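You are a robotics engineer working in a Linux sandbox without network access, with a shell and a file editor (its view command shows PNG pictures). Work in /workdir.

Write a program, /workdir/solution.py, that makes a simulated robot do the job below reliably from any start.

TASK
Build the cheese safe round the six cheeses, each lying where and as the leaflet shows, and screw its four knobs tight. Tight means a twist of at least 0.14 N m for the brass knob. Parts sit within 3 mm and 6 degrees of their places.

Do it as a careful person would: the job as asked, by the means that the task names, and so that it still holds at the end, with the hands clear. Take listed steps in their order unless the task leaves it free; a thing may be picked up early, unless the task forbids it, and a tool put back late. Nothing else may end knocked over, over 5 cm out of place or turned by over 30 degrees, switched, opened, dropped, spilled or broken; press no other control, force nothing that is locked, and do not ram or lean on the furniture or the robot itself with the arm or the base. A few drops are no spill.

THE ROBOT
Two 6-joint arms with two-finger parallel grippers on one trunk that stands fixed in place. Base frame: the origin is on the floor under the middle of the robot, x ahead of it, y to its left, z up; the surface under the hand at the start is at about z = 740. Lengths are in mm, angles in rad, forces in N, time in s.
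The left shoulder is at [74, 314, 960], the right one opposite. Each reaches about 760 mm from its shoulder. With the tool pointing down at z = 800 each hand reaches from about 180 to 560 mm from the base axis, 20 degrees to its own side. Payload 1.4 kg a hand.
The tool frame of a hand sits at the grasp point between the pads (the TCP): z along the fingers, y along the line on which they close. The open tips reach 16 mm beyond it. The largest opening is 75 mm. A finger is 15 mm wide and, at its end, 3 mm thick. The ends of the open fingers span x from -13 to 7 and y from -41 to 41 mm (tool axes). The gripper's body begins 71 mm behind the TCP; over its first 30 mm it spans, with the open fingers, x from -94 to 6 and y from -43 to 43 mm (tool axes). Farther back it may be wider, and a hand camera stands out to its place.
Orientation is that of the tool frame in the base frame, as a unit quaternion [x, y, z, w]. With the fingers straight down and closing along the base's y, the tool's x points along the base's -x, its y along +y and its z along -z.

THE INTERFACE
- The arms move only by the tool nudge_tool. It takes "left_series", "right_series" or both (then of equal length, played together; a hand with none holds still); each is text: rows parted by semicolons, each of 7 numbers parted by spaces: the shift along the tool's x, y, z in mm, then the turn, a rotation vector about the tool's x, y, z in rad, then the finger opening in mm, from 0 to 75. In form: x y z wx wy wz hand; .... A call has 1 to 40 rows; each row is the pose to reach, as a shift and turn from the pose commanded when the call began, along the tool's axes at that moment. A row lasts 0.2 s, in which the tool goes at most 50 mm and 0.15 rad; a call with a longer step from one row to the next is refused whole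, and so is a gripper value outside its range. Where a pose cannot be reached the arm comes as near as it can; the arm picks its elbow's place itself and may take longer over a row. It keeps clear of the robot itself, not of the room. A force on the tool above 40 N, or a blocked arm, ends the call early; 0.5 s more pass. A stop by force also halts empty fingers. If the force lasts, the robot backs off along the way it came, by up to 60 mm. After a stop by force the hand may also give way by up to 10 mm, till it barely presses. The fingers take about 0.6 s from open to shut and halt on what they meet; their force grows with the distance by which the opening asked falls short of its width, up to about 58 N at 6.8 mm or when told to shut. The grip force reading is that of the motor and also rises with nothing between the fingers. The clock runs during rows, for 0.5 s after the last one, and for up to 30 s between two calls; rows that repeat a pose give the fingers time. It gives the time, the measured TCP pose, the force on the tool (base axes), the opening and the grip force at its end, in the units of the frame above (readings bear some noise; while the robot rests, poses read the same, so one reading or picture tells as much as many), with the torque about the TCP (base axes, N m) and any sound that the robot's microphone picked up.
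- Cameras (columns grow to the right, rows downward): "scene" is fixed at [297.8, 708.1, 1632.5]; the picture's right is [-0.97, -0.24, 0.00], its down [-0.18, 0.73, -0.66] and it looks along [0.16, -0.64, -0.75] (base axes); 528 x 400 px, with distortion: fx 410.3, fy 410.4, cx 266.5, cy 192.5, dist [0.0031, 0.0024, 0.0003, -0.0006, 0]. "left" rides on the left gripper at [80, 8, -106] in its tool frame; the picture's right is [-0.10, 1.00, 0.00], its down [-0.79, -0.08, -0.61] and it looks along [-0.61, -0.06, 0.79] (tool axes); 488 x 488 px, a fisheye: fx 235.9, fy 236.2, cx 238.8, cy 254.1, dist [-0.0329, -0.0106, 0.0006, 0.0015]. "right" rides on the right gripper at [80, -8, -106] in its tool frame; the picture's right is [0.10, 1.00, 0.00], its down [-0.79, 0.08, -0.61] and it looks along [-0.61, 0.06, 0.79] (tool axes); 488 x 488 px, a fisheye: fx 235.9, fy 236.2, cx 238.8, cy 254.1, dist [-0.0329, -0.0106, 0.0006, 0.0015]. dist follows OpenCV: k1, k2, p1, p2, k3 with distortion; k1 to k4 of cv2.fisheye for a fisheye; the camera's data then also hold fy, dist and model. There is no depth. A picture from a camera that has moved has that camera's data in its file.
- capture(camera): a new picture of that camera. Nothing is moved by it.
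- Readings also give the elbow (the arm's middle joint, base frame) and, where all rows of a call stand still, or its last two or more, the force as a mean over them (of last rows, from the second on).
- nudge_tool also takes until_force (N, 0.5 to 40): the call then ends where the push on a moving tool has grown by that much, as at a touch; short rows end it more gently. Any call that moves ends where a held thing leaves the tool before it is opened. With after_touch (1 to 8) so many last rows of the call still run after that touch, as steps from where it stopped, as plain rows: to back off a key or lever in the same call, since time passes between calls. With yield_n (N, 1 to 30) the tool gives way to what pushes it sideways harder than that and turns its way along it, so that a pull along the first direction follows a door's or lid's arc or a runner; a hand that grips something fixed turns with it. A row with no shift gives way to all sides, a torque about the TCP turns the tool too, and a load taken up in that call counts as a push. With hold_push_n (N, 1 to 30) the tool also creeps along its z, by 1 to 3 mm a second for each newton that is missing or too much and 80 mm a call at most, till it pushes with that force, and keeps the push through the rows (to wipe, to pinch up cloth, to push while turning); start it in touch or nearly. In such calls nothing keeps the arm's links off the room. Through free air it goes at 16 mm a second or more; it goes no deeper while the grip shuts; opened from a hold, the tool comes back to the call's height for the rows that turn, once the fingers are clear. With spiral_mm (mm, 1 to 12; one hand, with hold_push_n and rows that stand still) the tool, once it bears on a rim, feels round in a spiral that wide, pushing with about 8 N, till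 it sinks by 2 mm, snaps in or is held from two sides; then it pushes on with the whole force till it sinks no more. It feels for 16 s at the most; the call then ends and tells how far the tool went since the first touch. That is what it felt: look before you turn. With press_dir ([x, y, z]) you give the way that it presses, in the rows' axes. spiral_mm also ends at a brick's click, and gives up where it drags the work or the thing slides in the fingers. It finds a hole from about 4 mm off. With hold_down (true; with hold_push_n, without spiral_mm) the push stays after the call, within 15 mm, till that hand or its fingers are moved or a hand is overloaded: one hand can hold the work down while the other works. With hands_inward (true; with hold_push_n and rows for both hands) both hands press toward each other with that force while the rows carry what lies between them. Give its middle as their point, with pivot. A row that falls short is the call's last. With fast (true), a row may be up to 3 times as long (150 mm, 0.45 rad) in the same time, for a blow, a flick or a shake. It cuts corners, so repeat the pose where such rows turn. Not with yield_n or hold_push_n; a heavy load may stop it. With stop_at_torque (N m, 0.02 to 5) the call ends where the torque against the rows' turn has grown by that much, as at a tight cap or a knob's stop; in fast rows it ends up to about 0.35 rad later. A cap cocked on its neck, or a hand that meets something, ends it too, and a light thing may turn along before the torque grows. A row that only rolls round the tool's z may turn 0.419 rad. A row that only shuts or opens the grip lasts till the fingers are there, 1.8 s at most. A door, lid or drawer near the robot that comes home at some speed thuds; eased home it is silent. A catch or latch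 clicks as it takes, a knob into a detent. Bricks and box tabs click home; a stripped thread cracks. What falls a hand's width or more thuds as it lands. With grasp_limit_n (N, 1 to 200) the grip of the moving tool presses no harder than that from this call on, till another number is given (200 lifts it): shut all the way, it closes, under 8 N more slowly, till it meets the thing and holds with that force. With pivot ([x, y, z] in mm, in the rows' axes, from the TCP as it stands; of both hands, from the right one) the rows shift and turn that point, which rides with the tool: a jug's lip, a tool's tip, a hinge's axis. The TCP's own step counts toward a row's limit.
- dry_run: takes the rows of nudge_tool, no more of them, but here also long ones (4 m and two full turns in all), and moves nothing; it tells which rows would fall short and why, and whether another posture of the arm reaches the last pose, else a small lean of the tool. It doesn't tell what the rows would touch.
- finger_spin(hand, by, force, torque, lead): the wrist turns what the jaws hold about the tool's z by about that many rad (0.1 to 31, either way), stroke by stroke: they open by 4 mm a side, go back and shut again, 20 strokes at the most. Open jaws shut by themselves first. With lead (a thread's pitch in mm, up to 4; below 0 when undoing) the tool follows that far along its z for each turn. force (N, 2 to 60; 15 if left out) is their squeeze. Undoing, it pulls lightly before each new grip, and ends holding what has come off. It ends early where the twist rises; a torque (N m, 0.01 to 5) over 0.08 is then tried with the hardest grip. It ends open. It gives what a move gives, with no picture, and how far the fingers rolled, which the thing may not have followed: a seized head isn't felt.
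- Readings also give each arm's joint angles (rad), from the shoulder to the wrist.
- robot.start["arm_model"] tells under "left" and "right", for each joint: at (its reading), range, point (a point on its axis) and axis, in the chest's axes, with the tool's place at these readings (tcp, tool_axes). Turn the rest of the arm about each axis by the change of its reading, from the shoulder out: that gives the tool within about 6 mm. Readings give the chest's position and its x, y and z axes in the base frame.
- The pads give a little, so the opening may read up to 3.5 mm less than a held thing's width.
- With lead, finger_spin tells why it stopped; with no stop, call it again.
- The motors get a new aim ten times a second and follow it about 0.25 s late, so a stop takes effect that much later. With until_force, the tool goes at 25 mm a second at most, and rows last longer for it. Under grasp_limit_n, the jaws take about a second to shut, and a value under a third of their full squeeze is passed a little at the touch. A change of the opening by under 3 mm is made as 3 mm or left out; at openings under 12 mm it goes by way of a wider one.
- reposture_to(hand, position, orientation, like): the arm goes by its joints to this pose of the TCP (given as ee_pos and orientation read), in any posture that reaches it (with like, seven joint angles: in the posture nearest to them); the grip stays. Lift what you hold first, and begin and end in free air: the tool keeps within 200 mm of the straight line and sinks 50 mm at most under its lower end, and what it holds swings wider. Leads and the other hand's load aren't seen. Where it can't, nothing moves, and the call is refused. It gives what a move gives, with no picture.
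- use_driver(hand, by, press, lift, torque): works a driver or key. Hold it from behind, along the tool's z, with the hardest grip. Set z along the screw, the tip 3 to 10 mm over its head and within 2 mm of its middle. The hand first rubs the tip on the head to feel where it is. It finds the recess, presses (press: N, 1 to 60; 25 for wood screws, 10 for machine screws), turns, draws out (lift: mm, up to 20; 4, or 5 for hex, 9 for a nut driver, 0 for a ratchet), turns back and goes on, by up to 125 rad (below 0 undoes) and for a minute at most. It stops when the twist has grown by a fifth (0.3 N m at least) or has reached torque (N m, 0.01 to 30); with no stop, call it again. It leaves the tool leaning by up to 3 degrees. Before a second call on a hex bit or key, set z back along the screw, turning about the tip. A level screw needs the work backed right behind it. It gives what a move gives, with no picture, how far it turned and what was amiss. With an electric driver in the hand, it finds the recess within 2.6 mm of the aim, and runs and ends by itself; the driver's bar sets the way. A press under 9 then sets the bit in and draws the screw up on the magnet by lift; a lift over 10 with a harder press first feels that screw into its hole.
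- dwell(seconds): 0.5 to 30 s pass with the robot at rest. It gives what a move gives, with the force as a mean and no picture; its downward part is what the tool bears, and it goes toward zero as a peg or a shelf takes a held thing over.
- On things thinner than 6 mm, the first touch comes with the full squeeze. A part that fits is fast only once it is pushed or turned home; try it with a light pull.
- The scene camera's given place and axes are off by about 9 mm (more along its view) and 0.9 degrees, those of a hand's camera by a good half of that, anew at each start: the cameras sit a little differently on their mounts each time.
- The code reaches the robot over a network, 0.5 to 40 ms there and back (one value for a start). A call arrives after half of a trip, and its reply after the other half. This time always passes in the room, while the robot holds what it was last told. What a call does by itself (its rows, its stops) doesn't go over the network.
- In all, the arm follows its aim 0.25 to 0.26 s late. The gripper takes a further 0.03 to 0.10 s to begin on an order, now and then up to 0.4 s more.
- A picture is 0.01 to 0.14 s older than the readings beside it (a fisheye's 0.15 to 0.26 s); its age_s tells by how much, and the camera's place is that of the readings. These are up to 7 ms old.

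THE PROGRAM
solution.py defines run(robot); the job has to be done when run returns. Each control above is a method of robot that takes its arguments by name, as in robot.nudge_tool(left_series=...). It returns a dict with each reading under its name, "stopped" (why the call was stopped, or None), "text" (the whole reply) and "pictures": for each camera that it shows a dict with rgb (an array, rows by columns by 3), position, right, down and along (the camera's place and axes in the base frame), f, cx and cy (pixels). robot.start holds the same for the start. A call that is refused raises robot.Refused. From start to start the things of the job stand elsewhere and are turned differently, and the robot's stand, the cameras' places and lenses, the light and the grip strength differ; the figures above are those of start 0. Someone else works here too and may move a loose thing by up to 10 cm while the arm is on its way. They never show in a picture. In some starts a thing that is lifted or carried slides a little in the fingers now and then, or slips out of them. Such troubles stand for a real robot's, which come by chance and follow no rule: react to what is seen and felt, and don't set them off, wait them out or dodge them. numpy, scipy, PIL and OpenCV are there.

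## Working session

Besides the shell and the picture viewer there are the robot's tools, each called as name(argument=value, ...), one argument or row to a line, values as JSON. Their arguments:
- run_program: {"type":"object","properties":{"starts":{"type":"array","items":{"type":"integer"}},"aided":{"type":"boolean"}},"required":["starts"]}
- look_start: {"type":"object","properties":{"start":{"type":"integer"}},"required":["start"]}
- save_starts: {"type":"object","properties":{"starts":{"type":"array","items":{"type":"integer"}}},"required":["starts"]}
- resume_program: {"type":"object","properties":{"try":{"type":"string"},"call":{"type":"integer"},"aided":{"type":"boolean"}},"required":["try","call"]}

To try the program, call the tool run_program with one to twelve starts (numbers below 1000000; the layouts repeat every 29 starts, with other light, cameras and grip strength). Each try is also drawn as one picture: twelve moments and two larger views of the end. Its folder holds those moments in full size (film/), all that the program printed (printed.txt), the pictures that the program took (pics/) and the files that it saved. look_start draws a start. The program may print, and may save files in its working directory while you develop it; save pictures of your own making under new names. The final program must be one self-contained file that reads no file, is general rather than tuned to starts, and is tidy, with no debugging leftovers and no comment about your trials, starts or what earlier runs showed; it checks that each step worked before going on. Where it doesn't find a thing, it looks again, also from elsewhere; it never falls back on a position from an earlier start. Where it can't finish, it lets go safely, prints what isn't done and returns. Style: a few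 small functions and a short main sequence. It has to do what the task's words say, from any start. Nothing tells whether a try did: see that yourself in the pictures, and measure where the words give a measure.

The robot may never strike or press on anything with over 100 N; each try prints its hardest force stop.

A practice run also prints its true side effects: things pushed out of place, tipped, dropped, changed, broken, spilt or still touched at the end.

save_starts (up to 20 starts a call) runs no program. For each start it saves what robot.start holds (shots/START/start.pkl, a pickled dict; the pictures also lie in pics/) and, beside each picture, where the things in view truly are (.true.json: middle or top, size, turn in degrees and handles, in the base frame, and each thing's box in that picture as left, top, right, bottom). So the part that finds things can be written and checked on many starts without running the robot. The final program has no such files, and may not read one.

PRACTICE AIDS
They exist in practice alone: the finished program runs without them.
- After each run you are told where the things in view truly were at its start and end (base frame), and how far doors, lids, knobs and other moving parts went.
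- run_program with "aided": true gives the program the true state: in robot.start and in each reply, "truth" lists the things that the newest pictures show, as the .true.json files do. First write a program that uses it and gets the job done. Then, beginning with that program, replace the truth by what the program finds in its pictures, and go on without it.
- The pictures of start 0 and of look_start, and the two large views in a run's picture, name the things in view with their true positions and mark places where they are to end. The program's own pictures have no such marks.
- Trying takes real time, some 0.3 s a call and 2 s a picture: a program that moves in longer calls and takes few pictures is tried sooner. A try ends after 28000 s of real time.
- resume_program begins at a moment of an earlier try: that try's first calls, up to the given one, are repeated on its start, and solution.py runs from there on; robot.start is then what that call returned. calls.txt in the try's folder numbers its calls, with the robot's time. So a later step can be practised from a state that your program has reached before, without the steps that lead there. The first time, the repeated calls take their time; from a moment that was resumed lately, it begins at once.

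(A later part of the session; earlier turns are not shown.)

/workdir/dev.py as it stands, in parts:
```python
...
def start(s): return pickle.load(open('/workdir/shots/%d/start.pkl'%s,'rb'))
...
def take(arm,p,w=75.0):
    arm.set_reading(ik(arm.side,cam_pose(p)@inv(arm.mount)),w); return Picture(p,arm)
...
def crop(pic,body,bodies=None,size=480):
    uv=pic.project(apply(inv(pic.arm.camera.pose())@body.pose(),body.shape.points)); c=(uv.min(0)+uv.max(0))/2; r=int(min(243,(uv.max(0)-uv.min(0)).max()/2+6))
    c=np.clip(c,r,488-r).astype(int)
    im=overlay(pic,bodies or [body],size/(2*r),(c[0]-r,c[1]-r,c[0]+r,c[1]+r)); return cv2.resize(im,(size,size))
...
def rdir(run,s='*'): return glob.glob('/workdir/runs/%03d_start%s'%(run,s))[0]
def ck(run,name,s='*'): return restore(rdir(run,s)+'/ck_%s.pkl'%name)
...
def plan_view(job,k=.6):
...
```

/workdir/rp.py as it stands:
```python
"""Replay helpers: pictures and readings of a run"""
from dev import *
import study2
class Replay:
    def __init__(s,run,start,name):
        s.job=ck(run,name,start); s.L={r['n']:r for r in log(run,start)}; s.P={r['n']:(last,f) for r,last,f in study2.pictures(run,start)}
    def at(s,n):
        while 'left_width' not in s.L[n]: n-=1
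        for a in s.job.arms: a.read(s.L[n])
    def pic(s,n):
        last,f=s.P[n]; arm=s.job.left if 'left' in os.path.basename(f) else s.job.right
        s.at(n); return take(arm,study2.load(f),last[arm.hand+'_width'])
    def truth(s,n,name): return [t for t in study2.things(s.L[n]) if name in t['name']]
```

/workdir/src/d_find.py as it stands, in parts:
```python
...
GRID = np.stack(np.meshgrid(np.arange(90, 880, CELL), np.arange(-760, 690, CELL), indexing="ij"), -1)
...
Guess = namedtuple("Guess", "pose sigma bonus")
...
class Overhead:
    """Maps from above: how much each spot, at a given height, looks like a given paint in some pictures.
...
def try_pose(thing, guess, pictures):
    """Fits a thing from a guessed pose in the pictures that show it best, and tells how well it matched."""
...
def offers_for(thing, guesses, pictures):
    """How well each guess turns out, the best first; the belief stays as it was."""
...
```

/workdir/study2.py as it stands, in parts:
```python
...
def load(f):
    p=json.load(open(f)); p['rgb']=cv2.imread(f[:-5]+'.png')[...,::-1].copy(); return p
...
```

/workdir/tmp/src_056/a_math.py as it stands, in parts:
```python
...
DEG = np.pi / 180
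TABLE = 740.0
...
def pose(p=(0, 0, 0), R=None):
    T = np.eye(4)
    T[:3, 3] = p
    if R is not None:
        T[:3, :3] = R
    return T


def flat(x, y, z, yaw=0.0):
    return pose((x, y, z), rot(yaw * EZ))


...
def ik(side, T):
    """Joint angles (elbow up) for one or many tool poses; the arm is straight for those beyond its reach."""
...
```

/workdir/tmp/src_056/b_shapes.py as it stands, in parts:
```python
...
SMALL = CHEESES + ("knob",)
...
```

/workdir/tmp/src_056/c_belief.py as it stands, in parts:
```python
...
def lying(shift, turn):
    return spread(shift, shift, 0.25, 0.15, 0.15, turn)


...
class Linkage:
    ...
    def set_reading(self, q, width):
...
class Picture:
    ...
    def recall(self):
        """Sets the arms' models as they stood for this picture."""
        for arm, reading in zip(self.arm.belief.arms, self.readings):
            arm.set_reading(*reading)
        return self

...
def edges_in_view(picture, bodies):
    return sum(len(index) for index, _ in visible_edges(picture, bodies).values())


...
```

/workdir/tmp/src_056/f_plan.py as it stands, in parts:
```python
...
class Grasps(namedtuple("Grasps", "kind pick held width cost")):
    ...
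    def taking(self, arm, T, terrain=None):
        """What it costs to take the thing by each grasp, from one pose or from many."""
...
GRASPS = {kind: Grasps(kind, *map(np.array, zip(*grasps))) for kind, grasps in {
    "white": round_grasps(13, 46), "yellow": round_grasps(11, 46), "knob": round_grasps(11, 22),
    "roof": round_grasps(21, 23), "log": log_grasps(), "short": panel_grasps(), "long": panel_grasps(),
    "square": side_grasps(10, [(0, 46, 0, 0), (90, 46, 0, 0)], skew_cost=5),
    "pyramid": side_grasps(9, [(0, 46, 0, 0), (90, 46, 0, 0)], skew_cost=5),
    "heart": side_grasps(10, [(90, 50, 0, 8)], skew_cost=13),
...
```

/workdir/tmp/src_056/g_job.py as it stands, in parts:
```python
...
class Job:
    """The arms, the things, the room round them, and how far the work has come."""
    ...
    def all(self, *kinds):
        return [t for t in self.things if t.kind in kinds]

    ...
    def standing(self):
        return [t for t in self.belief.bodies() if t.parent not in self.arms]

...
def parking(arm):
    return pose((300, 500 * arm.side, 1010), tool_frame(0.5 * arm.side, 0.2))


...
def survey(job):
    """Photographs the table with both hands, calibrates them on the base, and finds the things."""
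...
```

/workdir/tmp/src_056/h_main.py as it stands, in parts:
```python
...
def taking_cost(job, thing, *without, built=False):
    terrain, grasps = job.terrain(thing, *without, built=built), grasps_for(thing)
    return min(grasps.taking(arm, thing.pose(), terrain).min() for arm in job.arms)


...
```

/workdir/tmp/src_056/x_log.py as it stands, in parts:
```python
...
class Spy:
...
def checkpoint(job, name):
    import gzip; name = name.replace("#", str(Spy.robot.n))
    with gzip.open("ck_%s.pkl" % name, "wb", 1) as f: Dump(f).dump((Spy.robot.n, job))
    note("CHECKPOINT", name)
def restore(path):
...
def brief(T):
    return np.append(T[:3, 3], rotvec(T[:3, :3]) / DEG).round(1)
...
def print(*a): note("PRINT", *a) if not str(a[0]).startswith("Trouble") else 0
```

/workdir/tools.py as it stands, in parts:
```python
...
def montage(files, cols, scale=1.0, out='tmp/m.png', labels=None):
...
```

```bash
cd /workdir && grep -h "PICK log" runs/056_start205/notes.txt runs/053_start147/notes.txt runs/052_start2/notes.txt runs/049_start2/notes.txt | cut -c1-170; sed -n '1,205p' src/f_plan.py | grep -v "^$"
```

```text
[ 380   709] PICK log 4.26 left tilt 9.76 w 32 [238.4 393.7] 0.02 -> [ 351.4 -113.4  820.6    0.1    0.   105.4] 0.26 9.73
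[ 354   698] PICK log 4.36 left tilt 9.69 w 32 [235.7 392.1] 0.09 -> [ 350.9 -112.3  820.6    0.     0.   105.6] 0.26 9.73
# ---------------------------------------------------------------- grasps
LIFT = {"post": 24, "short": 21, "long": 21}  # how far a thing has to come straight up as it is taken
DROP = {"post": 30, "short": 120, "long": 120, "shelf": 50, "roof": 32, "knob": 22}  # and to go down to its place
FORCE = {"post": 40, "short": 25, "long": 25, "shelf": 30, "roof": 45, "knob": 42, **dict.fromkeys(CHEESES, 3.5)}
FINGER_GAP = 5.0
UPRIGHT = 8 * DEG
class Grasps(namedtuple("Grasps", "kind pick held width cost")):
    """One or many ways to hold a thing: tool poses in its frame, as it is taken and once it is lifted."""
    def only(self, index):
        return Grasps(self.kind, *(column[index] for column in self[1:]))
    def taking(self, arm, T, terrain=None):
        """What it costs to take the thing by each grasp, from one pose or from many."""
        tools = T[..., None, :, :] @ self.pick
        cost = self.cost + awkwardness(arm, tools, self.width + 2 * FINGER_GAP, LIFT.get(self.kind, 10), terrain)
        if terrain and self.kind in PANELS:  # no neighbour may come between the fingers as well
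            tips = 16 * EZ + np.multiply.outer(self.width, np.linspace(-0.6 * EY, 0.6 * EY, 7))
            cost[terrain.clearance(placed(tips, tools), -10) < 4] = np.inf
        return cost
    def leaving(self, arm, goals, terrain=None, rise=None):
        return awkwardness(arm, goals @ self.held, self.width + 6, rise or DROP.get(self.kind, 35), terrain)
def pinch(point, yaw, tilt, lean=0.0):
    """The tool pose that puts the pads' ends round a point."""
    return pose(point, tool_frame(yaw * DEG, tilt * DEG, lean * DEG)) @ pose(-10 * EZ)
def side_grasps(height, sides, skew_cost=0, tilts=(-30, -25, *range(-20, 41, 10), 45, 50, 55, 60)):
    """Grasps across upright sides, each given as (yaw, width, x, y). A skewed grasp turns the thing as it shuts."""
    skews = (0, -20, 20) if skew_cost else (0,)
    for (yaw, width, x, y), half_turn, tilt, skew in itertools.product(sides, (0, 180), tilts, skews):
        point = (x, y, max(height, 4.2 + 6 * np.cos(tilt * DEG) + 6.5 * abs(np.sin(tilt * DEG)), 20 * (tilt == 55)))
        yield (pinch(point, yaw + half_turn + skew, tilt), pinch(point, yaw + half_turn, tilt),
               width * (1 + abs(skew) / 75), ((tilt - 15) / 30) ** 2 + skew_cost * bool(skew) + 10 * (tilt == 55))
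def round_grasps(height, width):
    return side_grasps(height, [(yaw, width, 0, 0) for yaw in range(0, 180, 15)])
def log_grasps():
    for yaw, tilt, lean, y in itertools.product((90, 270), range(-20, 51, 10), range(-24, 25, 12), (0, -11, 11)):
        tool = pose((0, y, 13.2), rot(lean * DEG * EY)) @ pinch((0, 0, 1.8 + abs(lean) / 5), yaw, tilt)
        yield tool, tool, 32, ((tilt - 15) / 30) ** 2 + (lean / 10) ** 2 + abs(y) / 20
def panel_grasps():
    """Pinches on the top bar. They lean no more than a panel can in the rack without jamming."""
    for yaw, tilt, lean, x in itertools.product((0, 180), range(-20, 61, 10), (0, -2.5, 2.5), (0, -25, 25)):
        point = (x, 0, PANEL_HEIGHT - 12)
        yield (pose(point, rot(lean * DEG * EX)) @ pinch((0, 0, 0), yaw, tilt), pinch(point, yaw, tilt), 8,
               ((tilt - 15) / 30) ** 2 + abs(lean) / 4 + abs(x) / 12)
def base_grasps(depth=8):
    """Pinches on the base's walls, with the corner of one fingertip wedged in a socket."""
    for (x, y), yaw, tilt in itertools.product(CORNERS, range(0, 360, 90), range(15, 51, 5)):
        out = np.sign((x, y)) * 14.25 * ((1, 0) if yaw % 180 else (0, 1))
        wall = flat(x + out[0], y + out[1], BASE_TOP - depth, yaw * DEG)
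        ahead = depth * (np.tan(min(tilt, 45) * DEG) - 1)
        tool = wall @ pose(ahead * EX, tool_frame(0, tilt * DEG)) @ pose((-6, 0, -16))
        yield tool, tool, 11.5, ((tilt - 35) / 12) ** 2
def rack_grasps():
    """Pinches on the wall of the panel rack, with one finger in an outer slot; a short panel leaves its ends free."""
    options = (-78, -40, 0, 40, 78), (-1, 1), (0, 180), (10, 25, 42, 52), range(-30, 31, 6)
    for x, side, yaw, tilt, lean in itertools.product(*options):
        tips = pose((x, side * (70.5 - abs(lean) / 12), RACK_TOP - 5), rot(lean * DEG * EX))
        tool = tips @ pinch((0, 0, 0), yaw, tilt) @ pose(-6 * EZ)
        yield tool, tool, 14, (lean / 12) ** 2 + (x / 50) ** 2 + 3 * (tilt > 45)
GRASPS = {kind: Grasps(kind, *map(np.array, zip(*grasps))) for kind, grasps in {
    "white": round_grasps(13, 46), "yellow": round_grasps(11, 46), "knob": round_grasps(11, 22),
    "roof": round_grasps(21, 23), "log": log_grasps(), "short": panel_grasps(), "long": panel_grasps(),
    "square": side_grasps(10, [(0, 46, 0, 0), (90, 46, 0, 0)], skew_cost=5),
    "pyramid": side_grasps(9, [(0, 46, 0, 0), (90, 46, 0, 0)], skew_cost=5),
    "heart": side_grasps(10, [(90, 50, 0, 8)], skew_cost=13),
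    "shelf": side_grasps(SHELF_TOP - 8, [(0, 49, 0, 0)]),
    "post": side_grasps(POST_HEIGHT - 28, [(0, 26, 0, 0), (90, 26, 0, 0)]),
    "base": base_grasps(), "panel rack": rack_grasps()}.items()}
def across(height, width, count=2, axis=EZ):
    return [((0, 0, height), rot(k * np.pi / count * axis) @ EX, width) for k in range(count)]
def edge_grasps(half):
    """Pinches on any edge of a fallen panel. If they lean, one finger only reaches under the edge, to raise it."""
    along = np.linspace(12 - half, half - 12, 7)
    edges = [(pose((x, 0, PANEL_HEIGHT)), tilt) for x in along for tilt in range(-20, 61, 20)]
    edges += [(pose((-half, 0, z), rot(-90 * DEG * EY)), tilt) for z in (54, 75, 96) for tilt in (-50, -35, -20, -8)]
    leans = [(0, 12)] + [(lean * DEG, depth) for lean in (15, 28, 40, 50, -15, -28, -40, -50) for depth in (12, 7)]
    for (edge, tilt), (lean, depth), turn in itertools.product(edges, leans, HALF_TURNS):
        side, opening = np.sign(lean), 4 + (11 + (depth + 7) * abs(np.sin(lean))) / np.cos(lean)
        held, hinge = edge @ pinch(-12 * EZ, 0, tilt), edge @ pose(-4 * side * EY, rot(-lean * EX))
        tool = hinge @ pinch((0, side * (opening / 2 - 3.5), -depth), 0, tilt) if lean else held
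        cost = (tilt / 40) ** 2 + abs(edge[0, 3]) / 30 + 5 * abs(lean) + 12 - depth
        yield turn @ tool, held, max(opening - 2 * FINGER_GAP, 8), cost
HALF_TURNS = [pose(54 * EZ, rot(np.pi * axis)) @ pose(-54 * EZ) for axis in np.eye(4, 3)]  # leave a panel as it was
EDGE_GRASPS = {kind: Grasps(kind, *map(np.array, zip(*edge_grasps(SHAPES[kind].high[0])))) for kind in PANELS}
PINCHES = {  # where a fallen thing can be pinched: a point, the line on which the fingers close, and the width
    "knob": across(12, 22, 12), "white": across(17, 46, 12), "yellow": across(13, 46, 12), "square": across(12, 46),
    "pyramid": across(9, 46), "log": across(13, 32, 15, EY), "roof": across(24, 23, 12),
    "heart": [((0, 8, 12), EX, 50), ((5, 3, 12), unit(EY + EX), 44), ((-5, 3, 12), unit(EY - EX), 44)],
    "post": across(55, 26) + across(75, 26) + across(95, 26), "shelf": [((0, 0, SHELF_TOP - 8), EY, 49)]}
def rescue_grasps(thing):
    """Grasps from above on a thing that has fallen."""
    up, shape, pinches = thing.pose()[2, :3], thing.shape, PINCHES[thing.kind]
    if thing.kind == "knob":  # it is so squat that any level pinch will do to fetch it out of a tight spot
        pinches = pinches + [(shape.middle, line @ thing.pose()[:3, :3], 28) for _, line, _ in across(0, 0, 18)]
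    for (point, line, width), flip, tilt in itertools.product(pinches, (1, -1), range(-35, 56, 5)):
        y, z = flip * line, unit(line * (line @ up) - up)
        tool = pose(point, np.column_stack([np.cross(y, z), y, z]) @ rot(-tilt * DEG * EY)) @ pose(-10 * EZ)
        free = SHAPES["palm"].distance(apply(inv(tool), shape.cloud)).min() > 5
        if free and abs(line @ up) < 0.92:
            lever, rough = np.linalg.norm(point - shape.middle), width > pinches[0][2]
            yield tool, tool, width, ((tilt - 10) / 40) ** 2 + 6 * (line @ up) ** 2 + lever / 40 + 15 * rough
def grasps_for(thing):
    if thing.parent and thing.kind in PANELS:  # one that tips in its slot is met by upright fingers
        grasps, bar = GRASPS[thing.kind], pose((PANEL_HEIGHT - 12) * EZ)
        return grasps._replace(pick=bar @ pose(R=rot(-thing.pose()[2, 1] * EX)) @ inv(bar) @ grasps.pick)
    if thing.parent or thing.tilt() < UPRIGHT:
        return GRASPS[thing.kind]
    if thing.kind in PANELS:
        grasps, up = EDGE_GRASPS[thing.kind], thing.pose()[2, :3]
        pointing = grasps.pick[:, :3, 2]
        scoops = (abs(up[1]) > 0.6 * np.abs(pointing[:, 1])) & (pointing[:, 1] * up[1] < 0)
        return grasps.only((pointing @ up < -0.15) & ((grasps.width == 8) | scoops))
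    rows = list(rescue_grasps(thing))
    if not rows:
        raise Hopeless("the %s lies so that it can't be taken" % thing.kind)
    return Grasps(thing.kind, *map(np.array, zip(*rows)))
# ---------------------------------------------------------------- room to move
MARGINS = (1, 2, 4, 7, 12, 20)
TRUNK = np.array([(0, 0, 829), (163, 432, 38)])  # the middle and half size of the robot's beam over the table
class Terrain:
    """Height maps, a cell to the mm, of all that stands in the room; each is widened by one of the margins."""
    def __init__(self, fixed, bodies):
        top = fixed.copy()
        solids = [apply(T, s.rings.reshape(-1, 3)) for shape, T in bodies for s in shape.solids if len(s.rings) > 1]
        for P in sorted(solids, key=lambda P: P[:, 2].max()):
            cv2.fillConvexPoly(top, cv2.convexHull(np.int32(P[:, 1::-1] - GRID[0, 0, ::-1] + 0.5)), P[:, 2].max())
        self.maps = [cv2.dilate(top, cv2.getStructuringElement(cv2.MORPH_ELLIPSE, (2 * m + 1,) * 2)) for m in MARGINS]
    def clearance(self, P, drop=0.0):
        """The widest margin that each cloud of points keeps, if they all sank by `drop`."""
        i, j = (np.clip(P[..., k] - GRID[0, 0, k] + 0.5, 0, self.maps[0].shape[k] - 1).astype(int) for k in (0, 1))
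        to_trunk = np.max([np.abs(P[..., k] - TRUNK[0, k]) - TRUNK[1, k] for k in range(3)], 0).min(-1).clip(0)
        kept = sum((top[i, j] < P[..., 2] - drop).all(-1) for top in self.maps)
        return np.take((0, *MARGINS), kept).clip(0, to_trunk)
def hand_cloud(opening):
    """Points on the hand for one or many openings."""
    clouds = [SHAPES[kind].cloud for kind in ("finger+", "finger-", "palm")]
    side = np.repeat([0.5, -0.5, 0], [len(c) for c in clouds])
    return np.vstack(clouds) + np.multiply.outer(opening, side)[..., None] * EY
HAND_SAG = np.clip(0.06 * np.linalg.norm(hand_cloud(0) - 16 * EZ, axis=1), 0.5, 8)
DRUM = np.array([rot(a * EX) @ (x, 0, -33) for x in np.linspace(-20, 88, 9) for a in np.linspace(-1.2, 1.2, 7)])
def wrist_cloud(arm, tools):
    """For each tool pose, points under the wrist's motor, a drum that stands out away from the shoulder."""
    wrists = tools[:, :3] @ (*WRIST, 1)
    sideways = unit(np.cross(EZ, wrists - (60, 300 * arm.side, 0)))
    outward = unit(np.cross(tools[:, :3, 2], sideways))
    return wrists[:, None] + DRUM @ np.stack([outward, sideways, np.cross(outward, sideways)], 1) - 4 * EZ
def above(tools, by):
    """Poses drawn back from grasps: upward along the pads, and a little along the fingers."""
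    return shifted(tools, by * unit(EZ - tools[..., :3, 1] * tools[..., 2:3, 1] - 0.8 * tools[..., :3, 2]))
def retreat(arm, T, by):
    """The pose drawn back from a grasp by this much, or as far as the arm reaches."""
    tools = np.array([above(T, part * by) for part in np.linspace(0.1, 1, 10)])
    return tools[max(np.minimum.accumulate(arm.reach(tools) > 0.03).sum() - 1, 0)]
def awkwardness(arm, tools, opening, rise, terrain=None):
```

```bash
cd /workdir && sed -n '/    def map_room/,/    def go/p;/^def overview/,/^def survey/p;/^def plan_move/,/^def tipping_axis/p;/^def set_aside/,/^def put_down/p' src/g_job.py | grep -v "^$"; sed -n '/^def taking_cost/,/^def clear_away/p' src/h_main.py | grep -v "^$"; head -c 1800 fake.py
```

```text
    def map_room(self, table):
        """Notes where the table is, and keeps the hands off the leaflet, the wall and the robot's shoulders."""
        x, y = np.moveaxis(GRID, 2, 0)
        tall = (~table & (x > np.percentile(x[table], 35))) | (np.hypot(x - 65, np.abs(y) - 300) < 66)
        self.table = self.belief.table = table
        self.fixed = np.int16(np.kron(np.where(tall, 1100, TABLE), np.ones((int(CELL),) * 2)))
    def terrain(self, *without, built=False):
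        """The room without some things; if asked, with the safe as it will stand once it is built."""
        bodies = [(t.shape, t.pose()) for t in self.standing() if t not in without]
        return Terrain(self.fixed, bodies + [(self.roof.shape, self.site @ PLACES["roof"][0])] * built)
    def go(self, arm, T):
def overview(arm):
    for (x, y, z), yaw, tilt, lean in VIEWS:
        frame = tool_frame(yaw * arm.side * DEG, tilt * DEG, lean * arm.side * DEG)
        sweep(arm, pose((x, y * arm.side - 40, z), frame))
        yield arm.look()
    sweep(arm, parking(arm))
def calibrate(job, pictures):
    """Learns the errors of one arm and its camera from how its pictures show the fingers and the base."""
    parts = pictures[0].arm.parts
    best_fit(pictures[0].recall(), parts, 12, 0.8)
    for picture in pictures:
        find([job.base], [picture], 0.5, sigma=lying(30, 8))
        if job.base.known:
            return [best_fit(picture.recall(), parts + [job.base], 8) for picture in pictures]
    raise Hopeless("the base is nowhere to be seen")
def survey(job):
def plan_move(job, thing, goals, penalty=0.0, rise=None):
    """The easiest arm, grasp and goal by which to move a thing in one go."""
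    terrain, grasps, best = job.terrain(thing), grasps_for(thing), Move(np.inf, None, None, None)
    for arm in job.arms:
        take = grasps.taking(arm, thing.pose(), terrain)
        usable = grasps.only(np.isfinite(take))
        before = take[np.isfinite(take)] + np.reshape(penalty, (-1, 1)) + np.zeros((len(goals), 1))
        bound = before + in_parts(lambda part: usable.leaving(arm, part[:, None], rise=rise), goals)
        for chunk in np.array_split(np.argsort(bound, None), bound.size // 100 + 1):
            k, g = np.unravel_index(chunk, bound.shape) if bound.size else ([], [])
            if not len(k) or bound[k[0], g[0]] + 0.4 > best.cost or np.isinf(bound[k[0], g[0]]):
                break
            cost = before[k, g] + usable.only(g).leaving(arm, goals[k], terrain, rise)
            if cost.min() < best.cost:
                best = Move(cost.min(), arm, usable.only(g[cost.argmin()]), goals[k[cost.argmin()]])
    return best
def least_distance(distance, thing, poses):
    """The least value of a map under a thing, for each pose."""
    cloud = np.vstack([thing.shape.cloud * (k, k, 0) for k in (1, 0.5)])
    return distance[cells(placed(cloud[np.unique(cloud // 12, axis=0, return_index=True)[1]], poses))].min(-1)
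def onward_cost(job, thing, stops, goals):
    """What it would cost to bring a thing from each of some places to one of its goals."""
    def cost(part):
        free = grasps.taking(arm, part) + leave
        best = np.argsort(free)[:, :4]
        return np.minimum(free.min(1) + 20, (grasps.only(best).taking(arm, part, later) + leave[best]).min(1))
    terrain, later, grasps, least = job.terrain(thing), job.terrain(thing, built=True), GRASPS[thing.kind], 60.0
    for arm in job.arms:
        leave = np.minimum(np.min([grasps.leaving(arm, goal, terrain) for goal in goals], 0), 30)
        least = np.minimum(least, in_parts(cost, stops))
    return least
def stopovers(job, thing, goals, keep_free=False):
    """Free places on the table for a thing, and how ill each suits it on its way to one of its goals."""
    kind, spots, taken = thing.kind, GRID[::7, ::7], covered([t for t in job.on_table() if t is not thing]) | keep_free
    room = np.minimum(distances(job.table) - 5, distances(~taken))
    yaws = np.arange(0, 2 * np.pi / TURNS.get(kind, 2) - 0.1, np.pi / 6)
    stops = np.array([flat(x, y, TABLE - thing.shape.low[2], yaw)
                      for x, y in spots[(room[cells(spots)] > 25) & (spots[..., 0] < 640)] for yaw in yaws])
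    stops = stops[in_parts(lambda part: least_distance(room, thing, part), stops) > (15 if kind in SMALL else 25)]
    stops = stops[np.argsort(np.linalg.norm((2 * stops - thing.pose() - goals[0])[:, :2, 3], axis=1))[:480 * len(yaws)]]
    stops = np.random.default_rng(0).permutation(stops)[:160 * len(yaws)]
    if not len(stops):
        raise Trouble("there is no room on the table for the " + kind)
    cost = onward_cost(job, thing, stops, goals) + 60 / np.clip(least_distance(room, thing, stops), 20, 60)
    cost += np.linalg.norm(stops[:, :2, 3] - goals[0, :2, 3], axis=1) / 300
    stops = np.array([alike(kind, T) for T in stops])
    return stops.reshape(-1, 4, 4), np.repeat(cost, stops.shape[1])
def tipping_axis(T):
def set_aside(job, thing, goals, keep_free=False):
    """Moves a thing to a free spot on the table from which it can go on to one of its goals; rights it if it fell."""
    stops, cost = stopovers(job, thing, goals, keep_free)
    if thing.tilt() > UPRIGHT and thing.kind not in PANELS:
        most = thing.tilt() + (0.1 if thing.kind in SMALL else 0.8)
        stops, cost = tipped(thing, stops, cost, [tipping_axis(thing.pose())], most)
    move, rolled = plan_move(job, thing, stops, cost, 30), thing.kind == "knob" and thing.tilt() > UPRIGHT
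    arm = pick(job, move, thing)
    return put_down(job, arm) if rolled else lay(job, arm, None, move.goal)
def put_down(job, arm):
def taking_cost(job, thing, *without, built=False):
    terrain, grasps = job.terrain(thing, *without, built=built), grasps_for(thing)
    return min(grasps.taking(arm, thing.pose(), terrain).min() for arm in job.arms)
def can_take(job, thing, *without):
    return np.isfinite(taking_cost(job, thing, *without))
def make_room(job, thing):
    """Sets neighbours of a thing aside, if they leave the hands no way to it."""
    def far(other):
        return other.shape.distance(apply(inv(other.pose()), thing.pose()[None, :3, 3]))[0]
    loose = [t for t in job.all(*PLACES) if t.parent is not job.base or t.kind in CHEESES and can_take(job, t)]
    loose = [t for t in loose if not (thing.kind in PANELS and t.kind in PANELS) or can_take(job, t)]
    near = sorted((t for t in loose if t is not thing), key=far)[:5]
    around = np.linalg.norm(GRID - thing.pose()[:2, 3], axis=2) < 200
    for blockers in itertools.chain(*(itertools.combinations(near, n) for n in range(5))):
        if can_take(job, thing, *blockers):
            for other in sorted(blockers, key=lambda t: t.pose()[0, 3]):
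                if other.parent is job.rack:
                    turn_rack(job, other)
                set_aside(job, other, goals_of(job, other.kind), around)
            return
def clear_away(job, thing, lane, way):
"""Offline dry run of the planning with perfect arms: python fake.py run start [checkpoint]"""
import dev,sys,time
from dev import *
G=vars(dev); LOG=[]
class R:
    class Refused(Exception): pass
def play(moves,rest=1,**o):
    for arm,aims in moves.items():
        last=arm.aim
        for T in aims:
            d,a=gap(last,T); last=T
            assert d<=(150 if o.get('fast') else 50) and a<=(.45 if o.get('fast') else .15),(d,a)
            if leeway(ik(arm.side,T))<-.01 or gap(fk(arm.side,ik(arm.side,T)),T)[0]>1: raise Trouble('FAKE out of reach %.2f'%leeway(ik(arm.side,T)))
        G['simt']+=.2*(len(aims)+rest)+.5
        arm.aim=aims[-1]; w=arm.opening or getattr(arm,'want',21)
        arm.set_reading(ik(arm.side,arm.aim),w); arm.reply={arm.hand+'_moment':[0,0,.3],arm.hand+'_grip_force':0,arm.hand+'_wrist_force':[0,0,0]}
    if 'stop_at_torque' in o: G['simt']+=100; return True
    return False
def observe(arm,thing,*o): return .8
real_reach=dev.hover
def hover(job,arm,thing,g):
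    real_reach(job,arm,thing,g); arm.want=g.width
real_screw=dev.screw
def screw(job,knob):
    for a in job.arms: a.want=21
    real_screw(job,knob)
def search(job,t):
    T=t.trail[-1]; t.put(None,flat(*T[:2,3],TABLE-t.shape.low[2],yaw_of(T)) if T[2,2]>.7 else T,lying(1,1))
def note(*a):
    if str(a[0]).split()[0] in('PICK','TROUBLE','trouble','site','PULL','RACK','SCREW','NOT','SEARCH'): LOG.append(' '.join(str(round(float(x),1) if isinstance(x,(float,np.floating)) else x) for x in a))
class P:
    def __init__(s,a): s.arm=a
Arm.look=lambda s:P(s)
G.update(glance=lambda *a:0,match_up=lambda *a,**k:.8,snap=lambda *a:0,STIFFNESS=1e9,check_hold=lambda *a:.8,play=play,observe=observe,hover=hover,screw=screw,note=note,checkpoint=lambda *a:0,print=lambda *a:0,simt=0,search=search)
def dry
```

save_starts(
  starts=[1017],
)

```text
shots/1017: start.pkl, pics/000_scene.true.json, pics/000_right.true.json, pics/000_left.true.json
```

```bash
cd /workdir && sed -n '/^def awkwardness/,/^def in_parts/p' src/f_plan.py | head -24; sed -n '/^class Arm/,/    def commanded/p;/    def look/,/^$/p' src/e_motion.py | head -48; sed -n '/    def __init__/,/    def map_room/p;/    def catch_up/,/^$/p;/^def give_up_on/,/^def alike/p' src/g_job.py | grep -v "^$"; grep -n -A9 "def lose" src/c_belief.py; ls runs/058_start1017/pics | grep png | head -16 | tr '\n' ' '
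```

```text
def awkwardness(arm, tools, opening, rise, terrain=None):
    """A cost for each tool pose that grows near the arm's limits and near obstacles; infinite where it won't do."""
    margin = np.min([arm.reach(T) for T in (tools, shifted(tools, rise * EZ), above(tools, 35))], 0)
    cost = np.where(margin > 0.05, 0.15 / np.maximum(margin, 0.05), np.inf)
    for T in arm.blocked:
        cost += 4 * (np.linalg.norm((tools - T)[..., :3, :] * (200, 200, 200, 1), axis=(-1, -2)) < 130)
    if terrain:
        fits = np.isfinite(cost)
        cloud = hand_cloud(np.broadcast_to(opening, cost.shape)[fits])
        room = np.min([terrain.clearance(placed(cloud, T), HAND_SAG) for T in (tools[fits], above(tools[fits], 20))], 0)
        free = (room > 0) & (terrain.clearance(wrist_cloud(arm, tools[fits])) >= 7)
        cost[fits] += np.where(free, 8 / np.maximum(room, 1), np.inf)
    return cost


def arm_balls(arm, q):
    """Centres of balls of 50 mm radius that cover an arm and its hand."""
    points, axes, T = arm.links_at(q)
    hand = [(-44, 0, -125), (-44, 0, -75), (-10, 0, -30), (25, 0, -125), (85, 0, -120)]
    return np.vstack([link_balls(points, axes)[0], apply(T, hand)])


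def path_room(arm, path, terrain):
    """The least clearance along a path, as a share of what is wanted there; less is wanted near its ends."""
class Arm(Linkage):
    """One arm. Poses given to it are true poses in the room; `aim` is the command, in the terms of its readings."""

    def __init__(self, robot, belief, hand):
        self.robot, self.hand, self.side, self.opening = robot, hand, SIDE[hand], 75.0
        self.aim, self.reply, self.blocked = self.as_read(robot.start), robot.start, []
        self.held, self.held_width, self.overrun = None, 0.0, np.zeros(3)
        mount = inv(self.aim) @ self.camera_of(robot.start["pictures"][hand])
        super().__init__(belief, self.side, ik(self.side, self.aim), mount)

    @staticmethod
    def camera_of(data):
        return pose(data["position"], np.column_stack([data["right"], data["down"], data["along"]]))

    def as_read(self, reply):
        q = np.delete(reply[self.hand + "_joint angles"], 2)
        return pose(reply[self.hand + "_ee_pos"], fk(self.side, q)[:3, :3])

    def read(self, reply):
        self.reply = reply
        self.set_reading(ik(self.side, self.as_read(reply)), reply[self.hand + "_width"])

    def aim_anew(self):
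        """Makes the present pose the command, which a stop has left a little unsure."""
        self.aim = fk(self.side, self.q)
        try:
            self.read(self.robot.reposture_to(
                hand=self.hand, position=self.aim[:3, 3].tolist(), like=self.reply[self.hand + "_joint angles"],
                orientation=Rotation.from_matrix(self.aim[:3, :3]).as_quat().tolist()))
            note("  aim anew", self.hand, brief(inv(self.aim) @ fk(self.side, self.q)), self.reply["text"].split("\n")[-1])
        except self.robot.Refused as refusal:
            print("The %s arm keeps its command: %s" % (self.hand, refusal))

    def reach(self, T):
        """How far one or many poses lie inside the arm's limits and clear of the robot's chest."""
        wrist = np.maximum(T[..., :3, :] @ (*WRIST, 1) - (130, np.inf, 900), 0)
        x, T = self.belief.mean, inv(self.foot.pose()) @ T
        true = ik(self.side, T)
        q = true - x[self.offset] - capped(true - ik(self.side, shifted(T, -x[self.trim])))
        off_chest = np.minimum(2 * (1.2 - q[..., 0]), np.linalg.norm(wrist, axis=-1) / 100 - 1.05)
        return np.min([leeway(true) + 0.02, leeway(q), off_chest], 0)

    def joints_for(self, T):
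        q = true = ik(self.side, inv(self.foot.pose()) @ T)
        for _ in range(6):
            q = true - self.error(np.maximum(q, (-9, -9, FORE_BEND + 0.05, -9, -9, -9)))[0]
        return q

    def __init__(self, robot):
        self.belief = Belief()
        self.arms = self.left, self.right = [Arm(robot, self.belief, hand) for hand in SIDE]
        kinds = ("base", "roof", "shelf", "post rack", "panel rack", *CHEESES) + ("knob", "post") * 4 + PANELS * 2
        self.things = self.belief.things = [Frame(self.belief, kind) for kind in kinds]
        self.base, self.roof, self.shelf, post_rack, self.rack = self.things[:5]
        for post, x in zip(self.all("post"), POST_SLOTS):
            post.put(post_rack, flat(x, 0, POST_RACK_TOP), spread(0.5, 0.5, 0.5, 0.7, 0.7, 2))
        for panel, y in zip(self.all("short") + self.all("long"), PANEL_SLOTS):
            panel.put(self.rack, flat(0, y, 6), spread(1, 0.5, 0.5, 1, 0.2, 0.3))
        self.slots = {t: [(t.parent, t.local())] for t in self.things if t.parent}
        self.table = self.fixed = self.site = self.rack_home = None
        self.unchecked, self.checks, self.askew, self.tight = set(), Counter(), set(), set()
    def all(self, *kinds):
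        return [t for t in self.things if t.kind in kinds]
    def on_table(self):
        return [t for t in self.things if t.known and t.parent is None]
    def standing(self):
        return [t for t in self.belief.bodies() if t.parent not in self.arms]
    def missing(self):
        return [t for t in self.things if not t.known]
    def fallen(self):
        """The parts that have come to lie on their sides or on something, the uppermost first."""
        return sorted((t for t in self.on_table() if t.kind in PLACES
                       and (t.tilt() > UPRIGHT or t.pose()[2, 3] + t.shape.low[2] > TABLE + 3)), key=lambda t: -t.top())
    def map_room(self, table):
    def catch_up(self):
        """Sets the arms' models back to the present after work on older pictures."""
        for arm in self.arms:
            arm.read(arm.reply)
def give_up_on(thing):
    thing.lose()
    raise Trouble("the %s is not where it should be" % thing.kind)
def glance(job, picture):
    """Notices if something nearby, which the picture should show well, has gone from its place."""
    belief, eye = job.belief, picture.arm.camera.pose()[:3, 3]
    for thing in job.on_table():
        group = thing.with_riders()
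        if not thing.losses and np.linalg.norm(thing.middle() - eye) < 330 and edges_in_view(picture, group) > 25:
            saved = belief.mean, belief.cov
            thing.loosen(lying(2, 2))
            match = overall(fit(picture, group).values())
            belief.mean, belief.cov = saved
            note("  glance", thing.kind, match, edges_in_view(picture, group)) if match < 0.4 else 0
            if match < 0.2:
                give_up_on(thing)
# ---------------------------------------------------------------- choosing how to move a thing
Move = namedtuple("Move", "cost arm grasp goal")
DETOUR = 9.0  # what it costs to set a thing down on the way and take it anew
def alike(kind, T):
60:    def lose(self, shift=0.0):
61-        """Notes that a thing has to be looked for, and where it was last."""
62-        self.trail, self.losses = self.trail[-1:] + [shifted(self.pose(), shift)], self.losses + 1
63-        self.put(None, self.pose(), np.zeros(6)).known = False
64-
65-    def local(self):
66-        return self.pivot @ twist(self.belief.mean[self.index]) @ self.rest
67-
68-    def pose(self):
69-        return self.local() if self.parent is None else self.parent.pose() @ self.local()
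000_left.png 000_right.png 000_scene.png 003_right.png 006_right.png 008_right.png 011_right.png 013_right.png 016_right.png 020_left.png 022_left.png 025_left.png 027_left.png 029_left.png 032_left.png 036_right.png 
```

```bash
cd /workdir && export OMP_NUM_THREADS=1; cat > tmp/resurvey.py <<'EOF'
"""repeat the survey of an uninstrumented run from its pictures"""
import sys; sys.path.insert(0,'/workdir')
from rp import *
import dev,types
def resurvey(run,s):
    robot=types.SimpleNamespace(start=start(s)); job=Job(robot)
    F=sorted(glob.glob(rdir(run,s)+'/pics/*.json'),key=lambda f:int(os.path.basename(f).split('_')[0]))[3:15]
    def sweep(arm,T): arm.set_reading(ik(arm.side,T),75.)
    def overview(arm):
        for f in F:
            if arm.hand in os.path.basename(f): yield take(arm,study2.load(f))
        sweep(arm,parking(arm))
    dev.sweep,dev.overview=sweep,overview
    survey(job); return job
if __name__=='__main__':
    job=resurvey(int(sys.argv[1]),int(sys.argv[2]))
    for a in job.arms: a.robot=None
    Spy.robot=types.SimpleNamespace(n=0); os.chdir('tmp'); checkpoint(job,'re'+sys.argv[2]); os.chdir('..')
    for t in job.all(*SMALL): print(t.kind,brief(t.pose())[[0,1,5]],round(taking_cost(job,t),1))
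    cv2.imwrite('tmp/m.png',np.hstack([plan_view(job),plan_view(ck(56,'survey',205))]))
EOF
time python tmp/resurvey.py 58 1017 2>&1 | tail -14
```

```text
MISSING []
CHECKPOINT re1017
pyramid [ 332.7 -152.3   85.3] 0.6
white [306.   16.7  -6. ] 0.6
yellow [287.8 -65.1  -2.2] 0.7
heart [ 334.  -297.3  167.6] 0.6
log [851.2 382.5 167.7] inf
square [ 255.4 -241.6   92.8] 1.0
knob [260.1 168.9   1.1] 1.7
knob [264.1  84.8   2.1] 0.8
knob [365.7  61.1  -0.9] 0.6
knob [516.  350.7   0.2] 0.6
real	0m43.498s
user	0m39.696s
sys	0m0.698s
```

View /workdir/tmp/m.png

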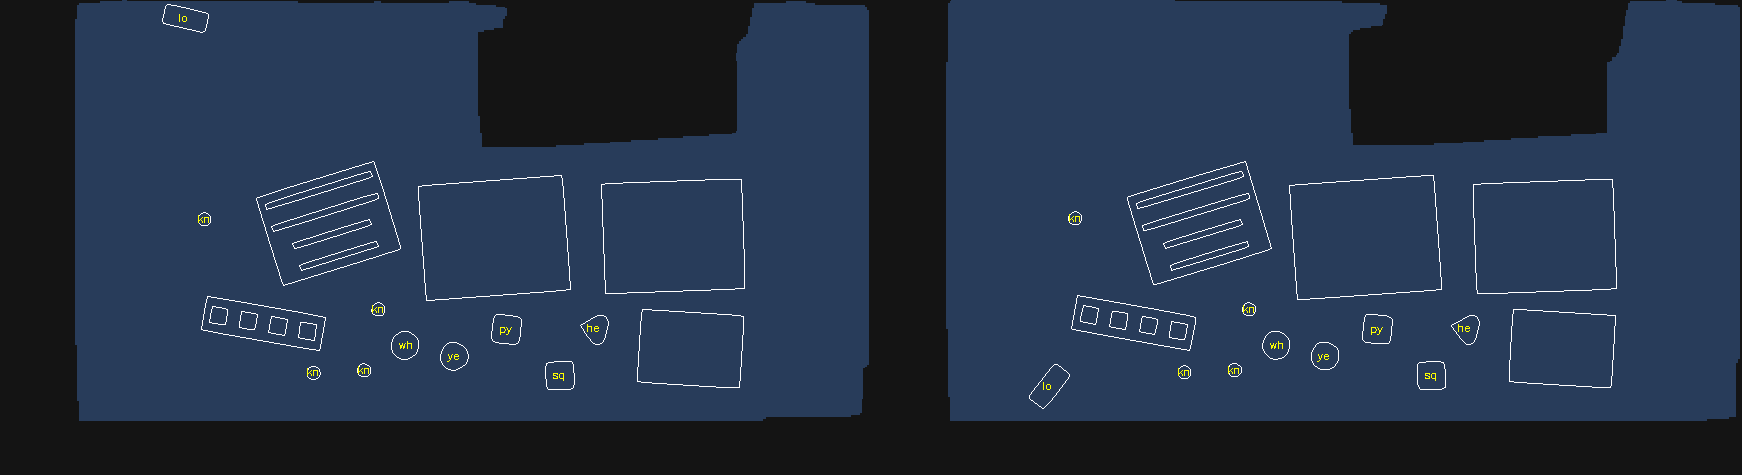

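```bash
cd /workdir && export OMP_NUM_THREADS=1; cat > tmp/t11.py <<'EOF'
import sys; sys.path.insert(0,'/workdir')
from rp import *
job=restore('tmp/ck_re1017.pkl'); lg=job.all('log')[0]; F0=lg.pose()
F=sorted(glob.glob(rdir(58,1017)+'/pics/*.json'),key=lambda f:int(os.path.basename(f).split('_')[0]))[3:15]
pics=[take(job.left if 'left' in f else job.right,study2.load(f)) for f in F]
lg.known=False; O=Overhead(pics)
for o in offers_for(lg,O.standing(lg,1),pics): print(brief(o.guess.pose)[[0,1,5]],brief(o.pose)[[0,1,5]],'match %.2f bonus %.2f'%(o.match,o.guess.bonus))
ims=[]
for T in (flat(238,391,TABLE,-128*DEG),F0):
    saved=job.belief.mean.copy(),job.belief.cov.copy(); print(try_pose(lg,Guess(T,lying(3,5),0),pics))
    E=[(edges_in_view(p.recall(),[lg])/np.linalg.norm(p.arm.camera.pose()[:3,3]-T[:3,3])**2,i) for i,p in enumerate(pics)]; print([(i,round(e*1e5)) for e,i in E if e])
    for e,i in sorted(E)[::-1][:3]: ims.append(crop(pics[i].recall(),lg,size=240))
    job.belief.mean,job.belief.cov=saved
montage(ims,6)
EOF
python tmp/t11.py 2>&1 | tail -14; grep -n -A3 "^SPOTS\|^VIEWS" src/g_job.py | cut -c1-160 | head -12; grep -hE "TROUBLE .* is out of reach" runs/05[0-6]_start*/notes.txt | cut -c14- | sort | uniq -c; grep -B6 -A8 "white is out of reach" runs/056_start213/notes.txt | grep -v "  see\|CHECKP" | cut -c1-170
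```

```text
[234. 392.  48.] [235.7 391.5  51.2] match 0.65 bonus 0.22
[849. 254. 168.] [850.  255.1 178.6] match 0.40 bonus 0.09
[849. 380. 168.] [ 850.5  381.2 -179.1] match 0.38 bonus 0.09
[852. 116. 168.] [852.7 113.7 157.7] match 0.34 bonus 0.09
0.6491703912918358
[(1, 1), (8, 17), (9, 52), (11, 57)]
0.39167849993097514
[(6, 8), (7, 16), (9, 13), (10, 16), (11, 16)]
86:VIEWS = (((420, 60, 1070), -9, 30, 0), ((400, 170, 1020), -50, 25, 10), ((340, 60, 990), 14, 8, -8),
87-         ((330, 330, 1010), 6, 10, 0), ((440, 380, 1010), -6, 32, 0), ((390, 430, 1000), -75, 15, 20))
88:SPOTS = [(x, y, TABLE) for x in (240, 460, 680) for y in (-100, 150, -350, 400)]
89-
90-
91-def sweep(arm, T):
     13 TROUBLE the knob is out of reach
     27 TROUBLE the post is out of reach
      1 TROUBLE the white is out of reach
      7 TROUBLE the yellow is out of reach
[ 345   677]   touch [441.62 544.19 841.96] [-2.77 -2.12 -3.29]
[ 346   678]   touch [442.93 544.3  842.14] [-4.08 -2.23 -4.96]
[ 347   680]   touch [445.01 544.84 841.93] [-6.16 -2.77 -6.26]
[ 347   680]   down [10.1  3.9 -0.6  0.7 -1.9 -0.1] lag [-6.16 -2.77 -6.26]
[ 350   683]   left at [-2.5  2.9 -0.  -0.1 -0.1  0.1]
[ 350   683] TROUBLE the white is out of reach
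[ 350   683] PICK long 7.22 left tilt 30.08 w 8 [586.  228.8] 0.17 -> [405. 164. 740.   0.   0. -30.] 0.26 30.0
[ 352   690]   glance white 0.3 72
[ 352   690]   moved [ 0.4  0.7 -0.1  0.1  0.1 -0.2]
[ 356   696]   at grasp [ 0.7  0.4 -0.  -0.1 -0.1  0.1] lag [ 0.08 -0.13 -0.49]
[ 357   697]   grip 7.2 44.0 [ 0.48 -0.53 -0.52]
```

View /workdir/tmp/m.png

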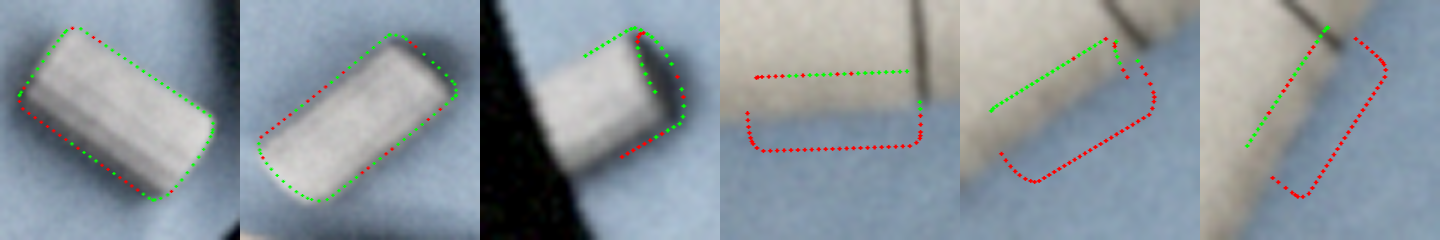

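```bash
cd /workdir && export OMP_NUM_THREADS=1; cat > tmp/t12.py <<'EOF'
import sys; sys.path.insert(0,'/workdir')
from rp import *
job=restore('tmp/ck_re1017.pkl')
for k in SMALL:
    ok=[x for x in range(700,860,10) if any(np.isfinite(GRASPS[k].taking(job.left,flat(x,310,TABLE,a*DEG))).any() for a in (0,45,90))]; print(k,max(ok)-70,end='; ')
seen={}
for f in sorted(glob.glob('runs/05[0-6]_start*/ck_survey.pkl'))[::-1]:
    s=int(f.split('start')[1].split('/')[0])%29
    if s in seen: continue
    j=restore(f); seen[s]=(max(np.hypot(t.pose()[0,3]-70,abs(t.pose()[1,3])-310) for t in j.all(*SMALL) if t.known),GRID[...,0][j.table&(abs(GRID[...,1]-310)<20)].max()-70)
print(len(seen),'farthest',np.sort([v[0] for v in seen.values()])[-6:].round(),'wall',np.sort([v[1] for v in seen.values()])[:8])
EOF
python tmp/t12.py 2>&1 | tail -4; cat src/x2.py go.sh
```

```text
pyramid 710; white 710; yellow 710; heart 710; log 700; square 710; knob 710; 29 farthest [617. 632. 650. 657. 674. 696.] wall [755. 806. 806. 809. 809. 809. 809. 809.]
def experiment(robot, job):
    stage = json.load(open("/workdir/tmp/conf.json")).get("load", "ck_none.pkl").split("ck_")[-1][:-4]
    if job is None:
        job = Job(robot); survey(job); checkpoint(job, "survey")
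    for arm in job.arms:
        arm.robot = robot; arm.reply = robot.start if stage != "none" else arm.reply
    try:
        if stage in ("none", "survey", "cleared"):
            bring_base(job); checkpoint(job, "based")
        build(job)
        tidy_up(job)
        note("ALL DONE")
    except Hopeless as trouble:
        note("NOT DONE", trouble); checkpoint(job, "failed")
    stand_clear(job)
    for t in job.things:
        if t.parent is job.base: note("final", t.kind, brief(t.local()))
#!/bin/bash
# usage: go.sh experiment [run checkpoint [start]]
cd /workdir; ./build.sh $1 >/dev/null
if [ -n "$2" ]; then d=$(ls -d runs/$(printf %03d $2)_start${4:-*}); echo "{\"load\": \"/workdir/$d/ck_$3.pkl\"}" > tmp/conf.json; echo $d $(grep "CHECKPOINT $3\$" $d/notes.txt); else echo '{}' > tmp/conf.json; fi
```

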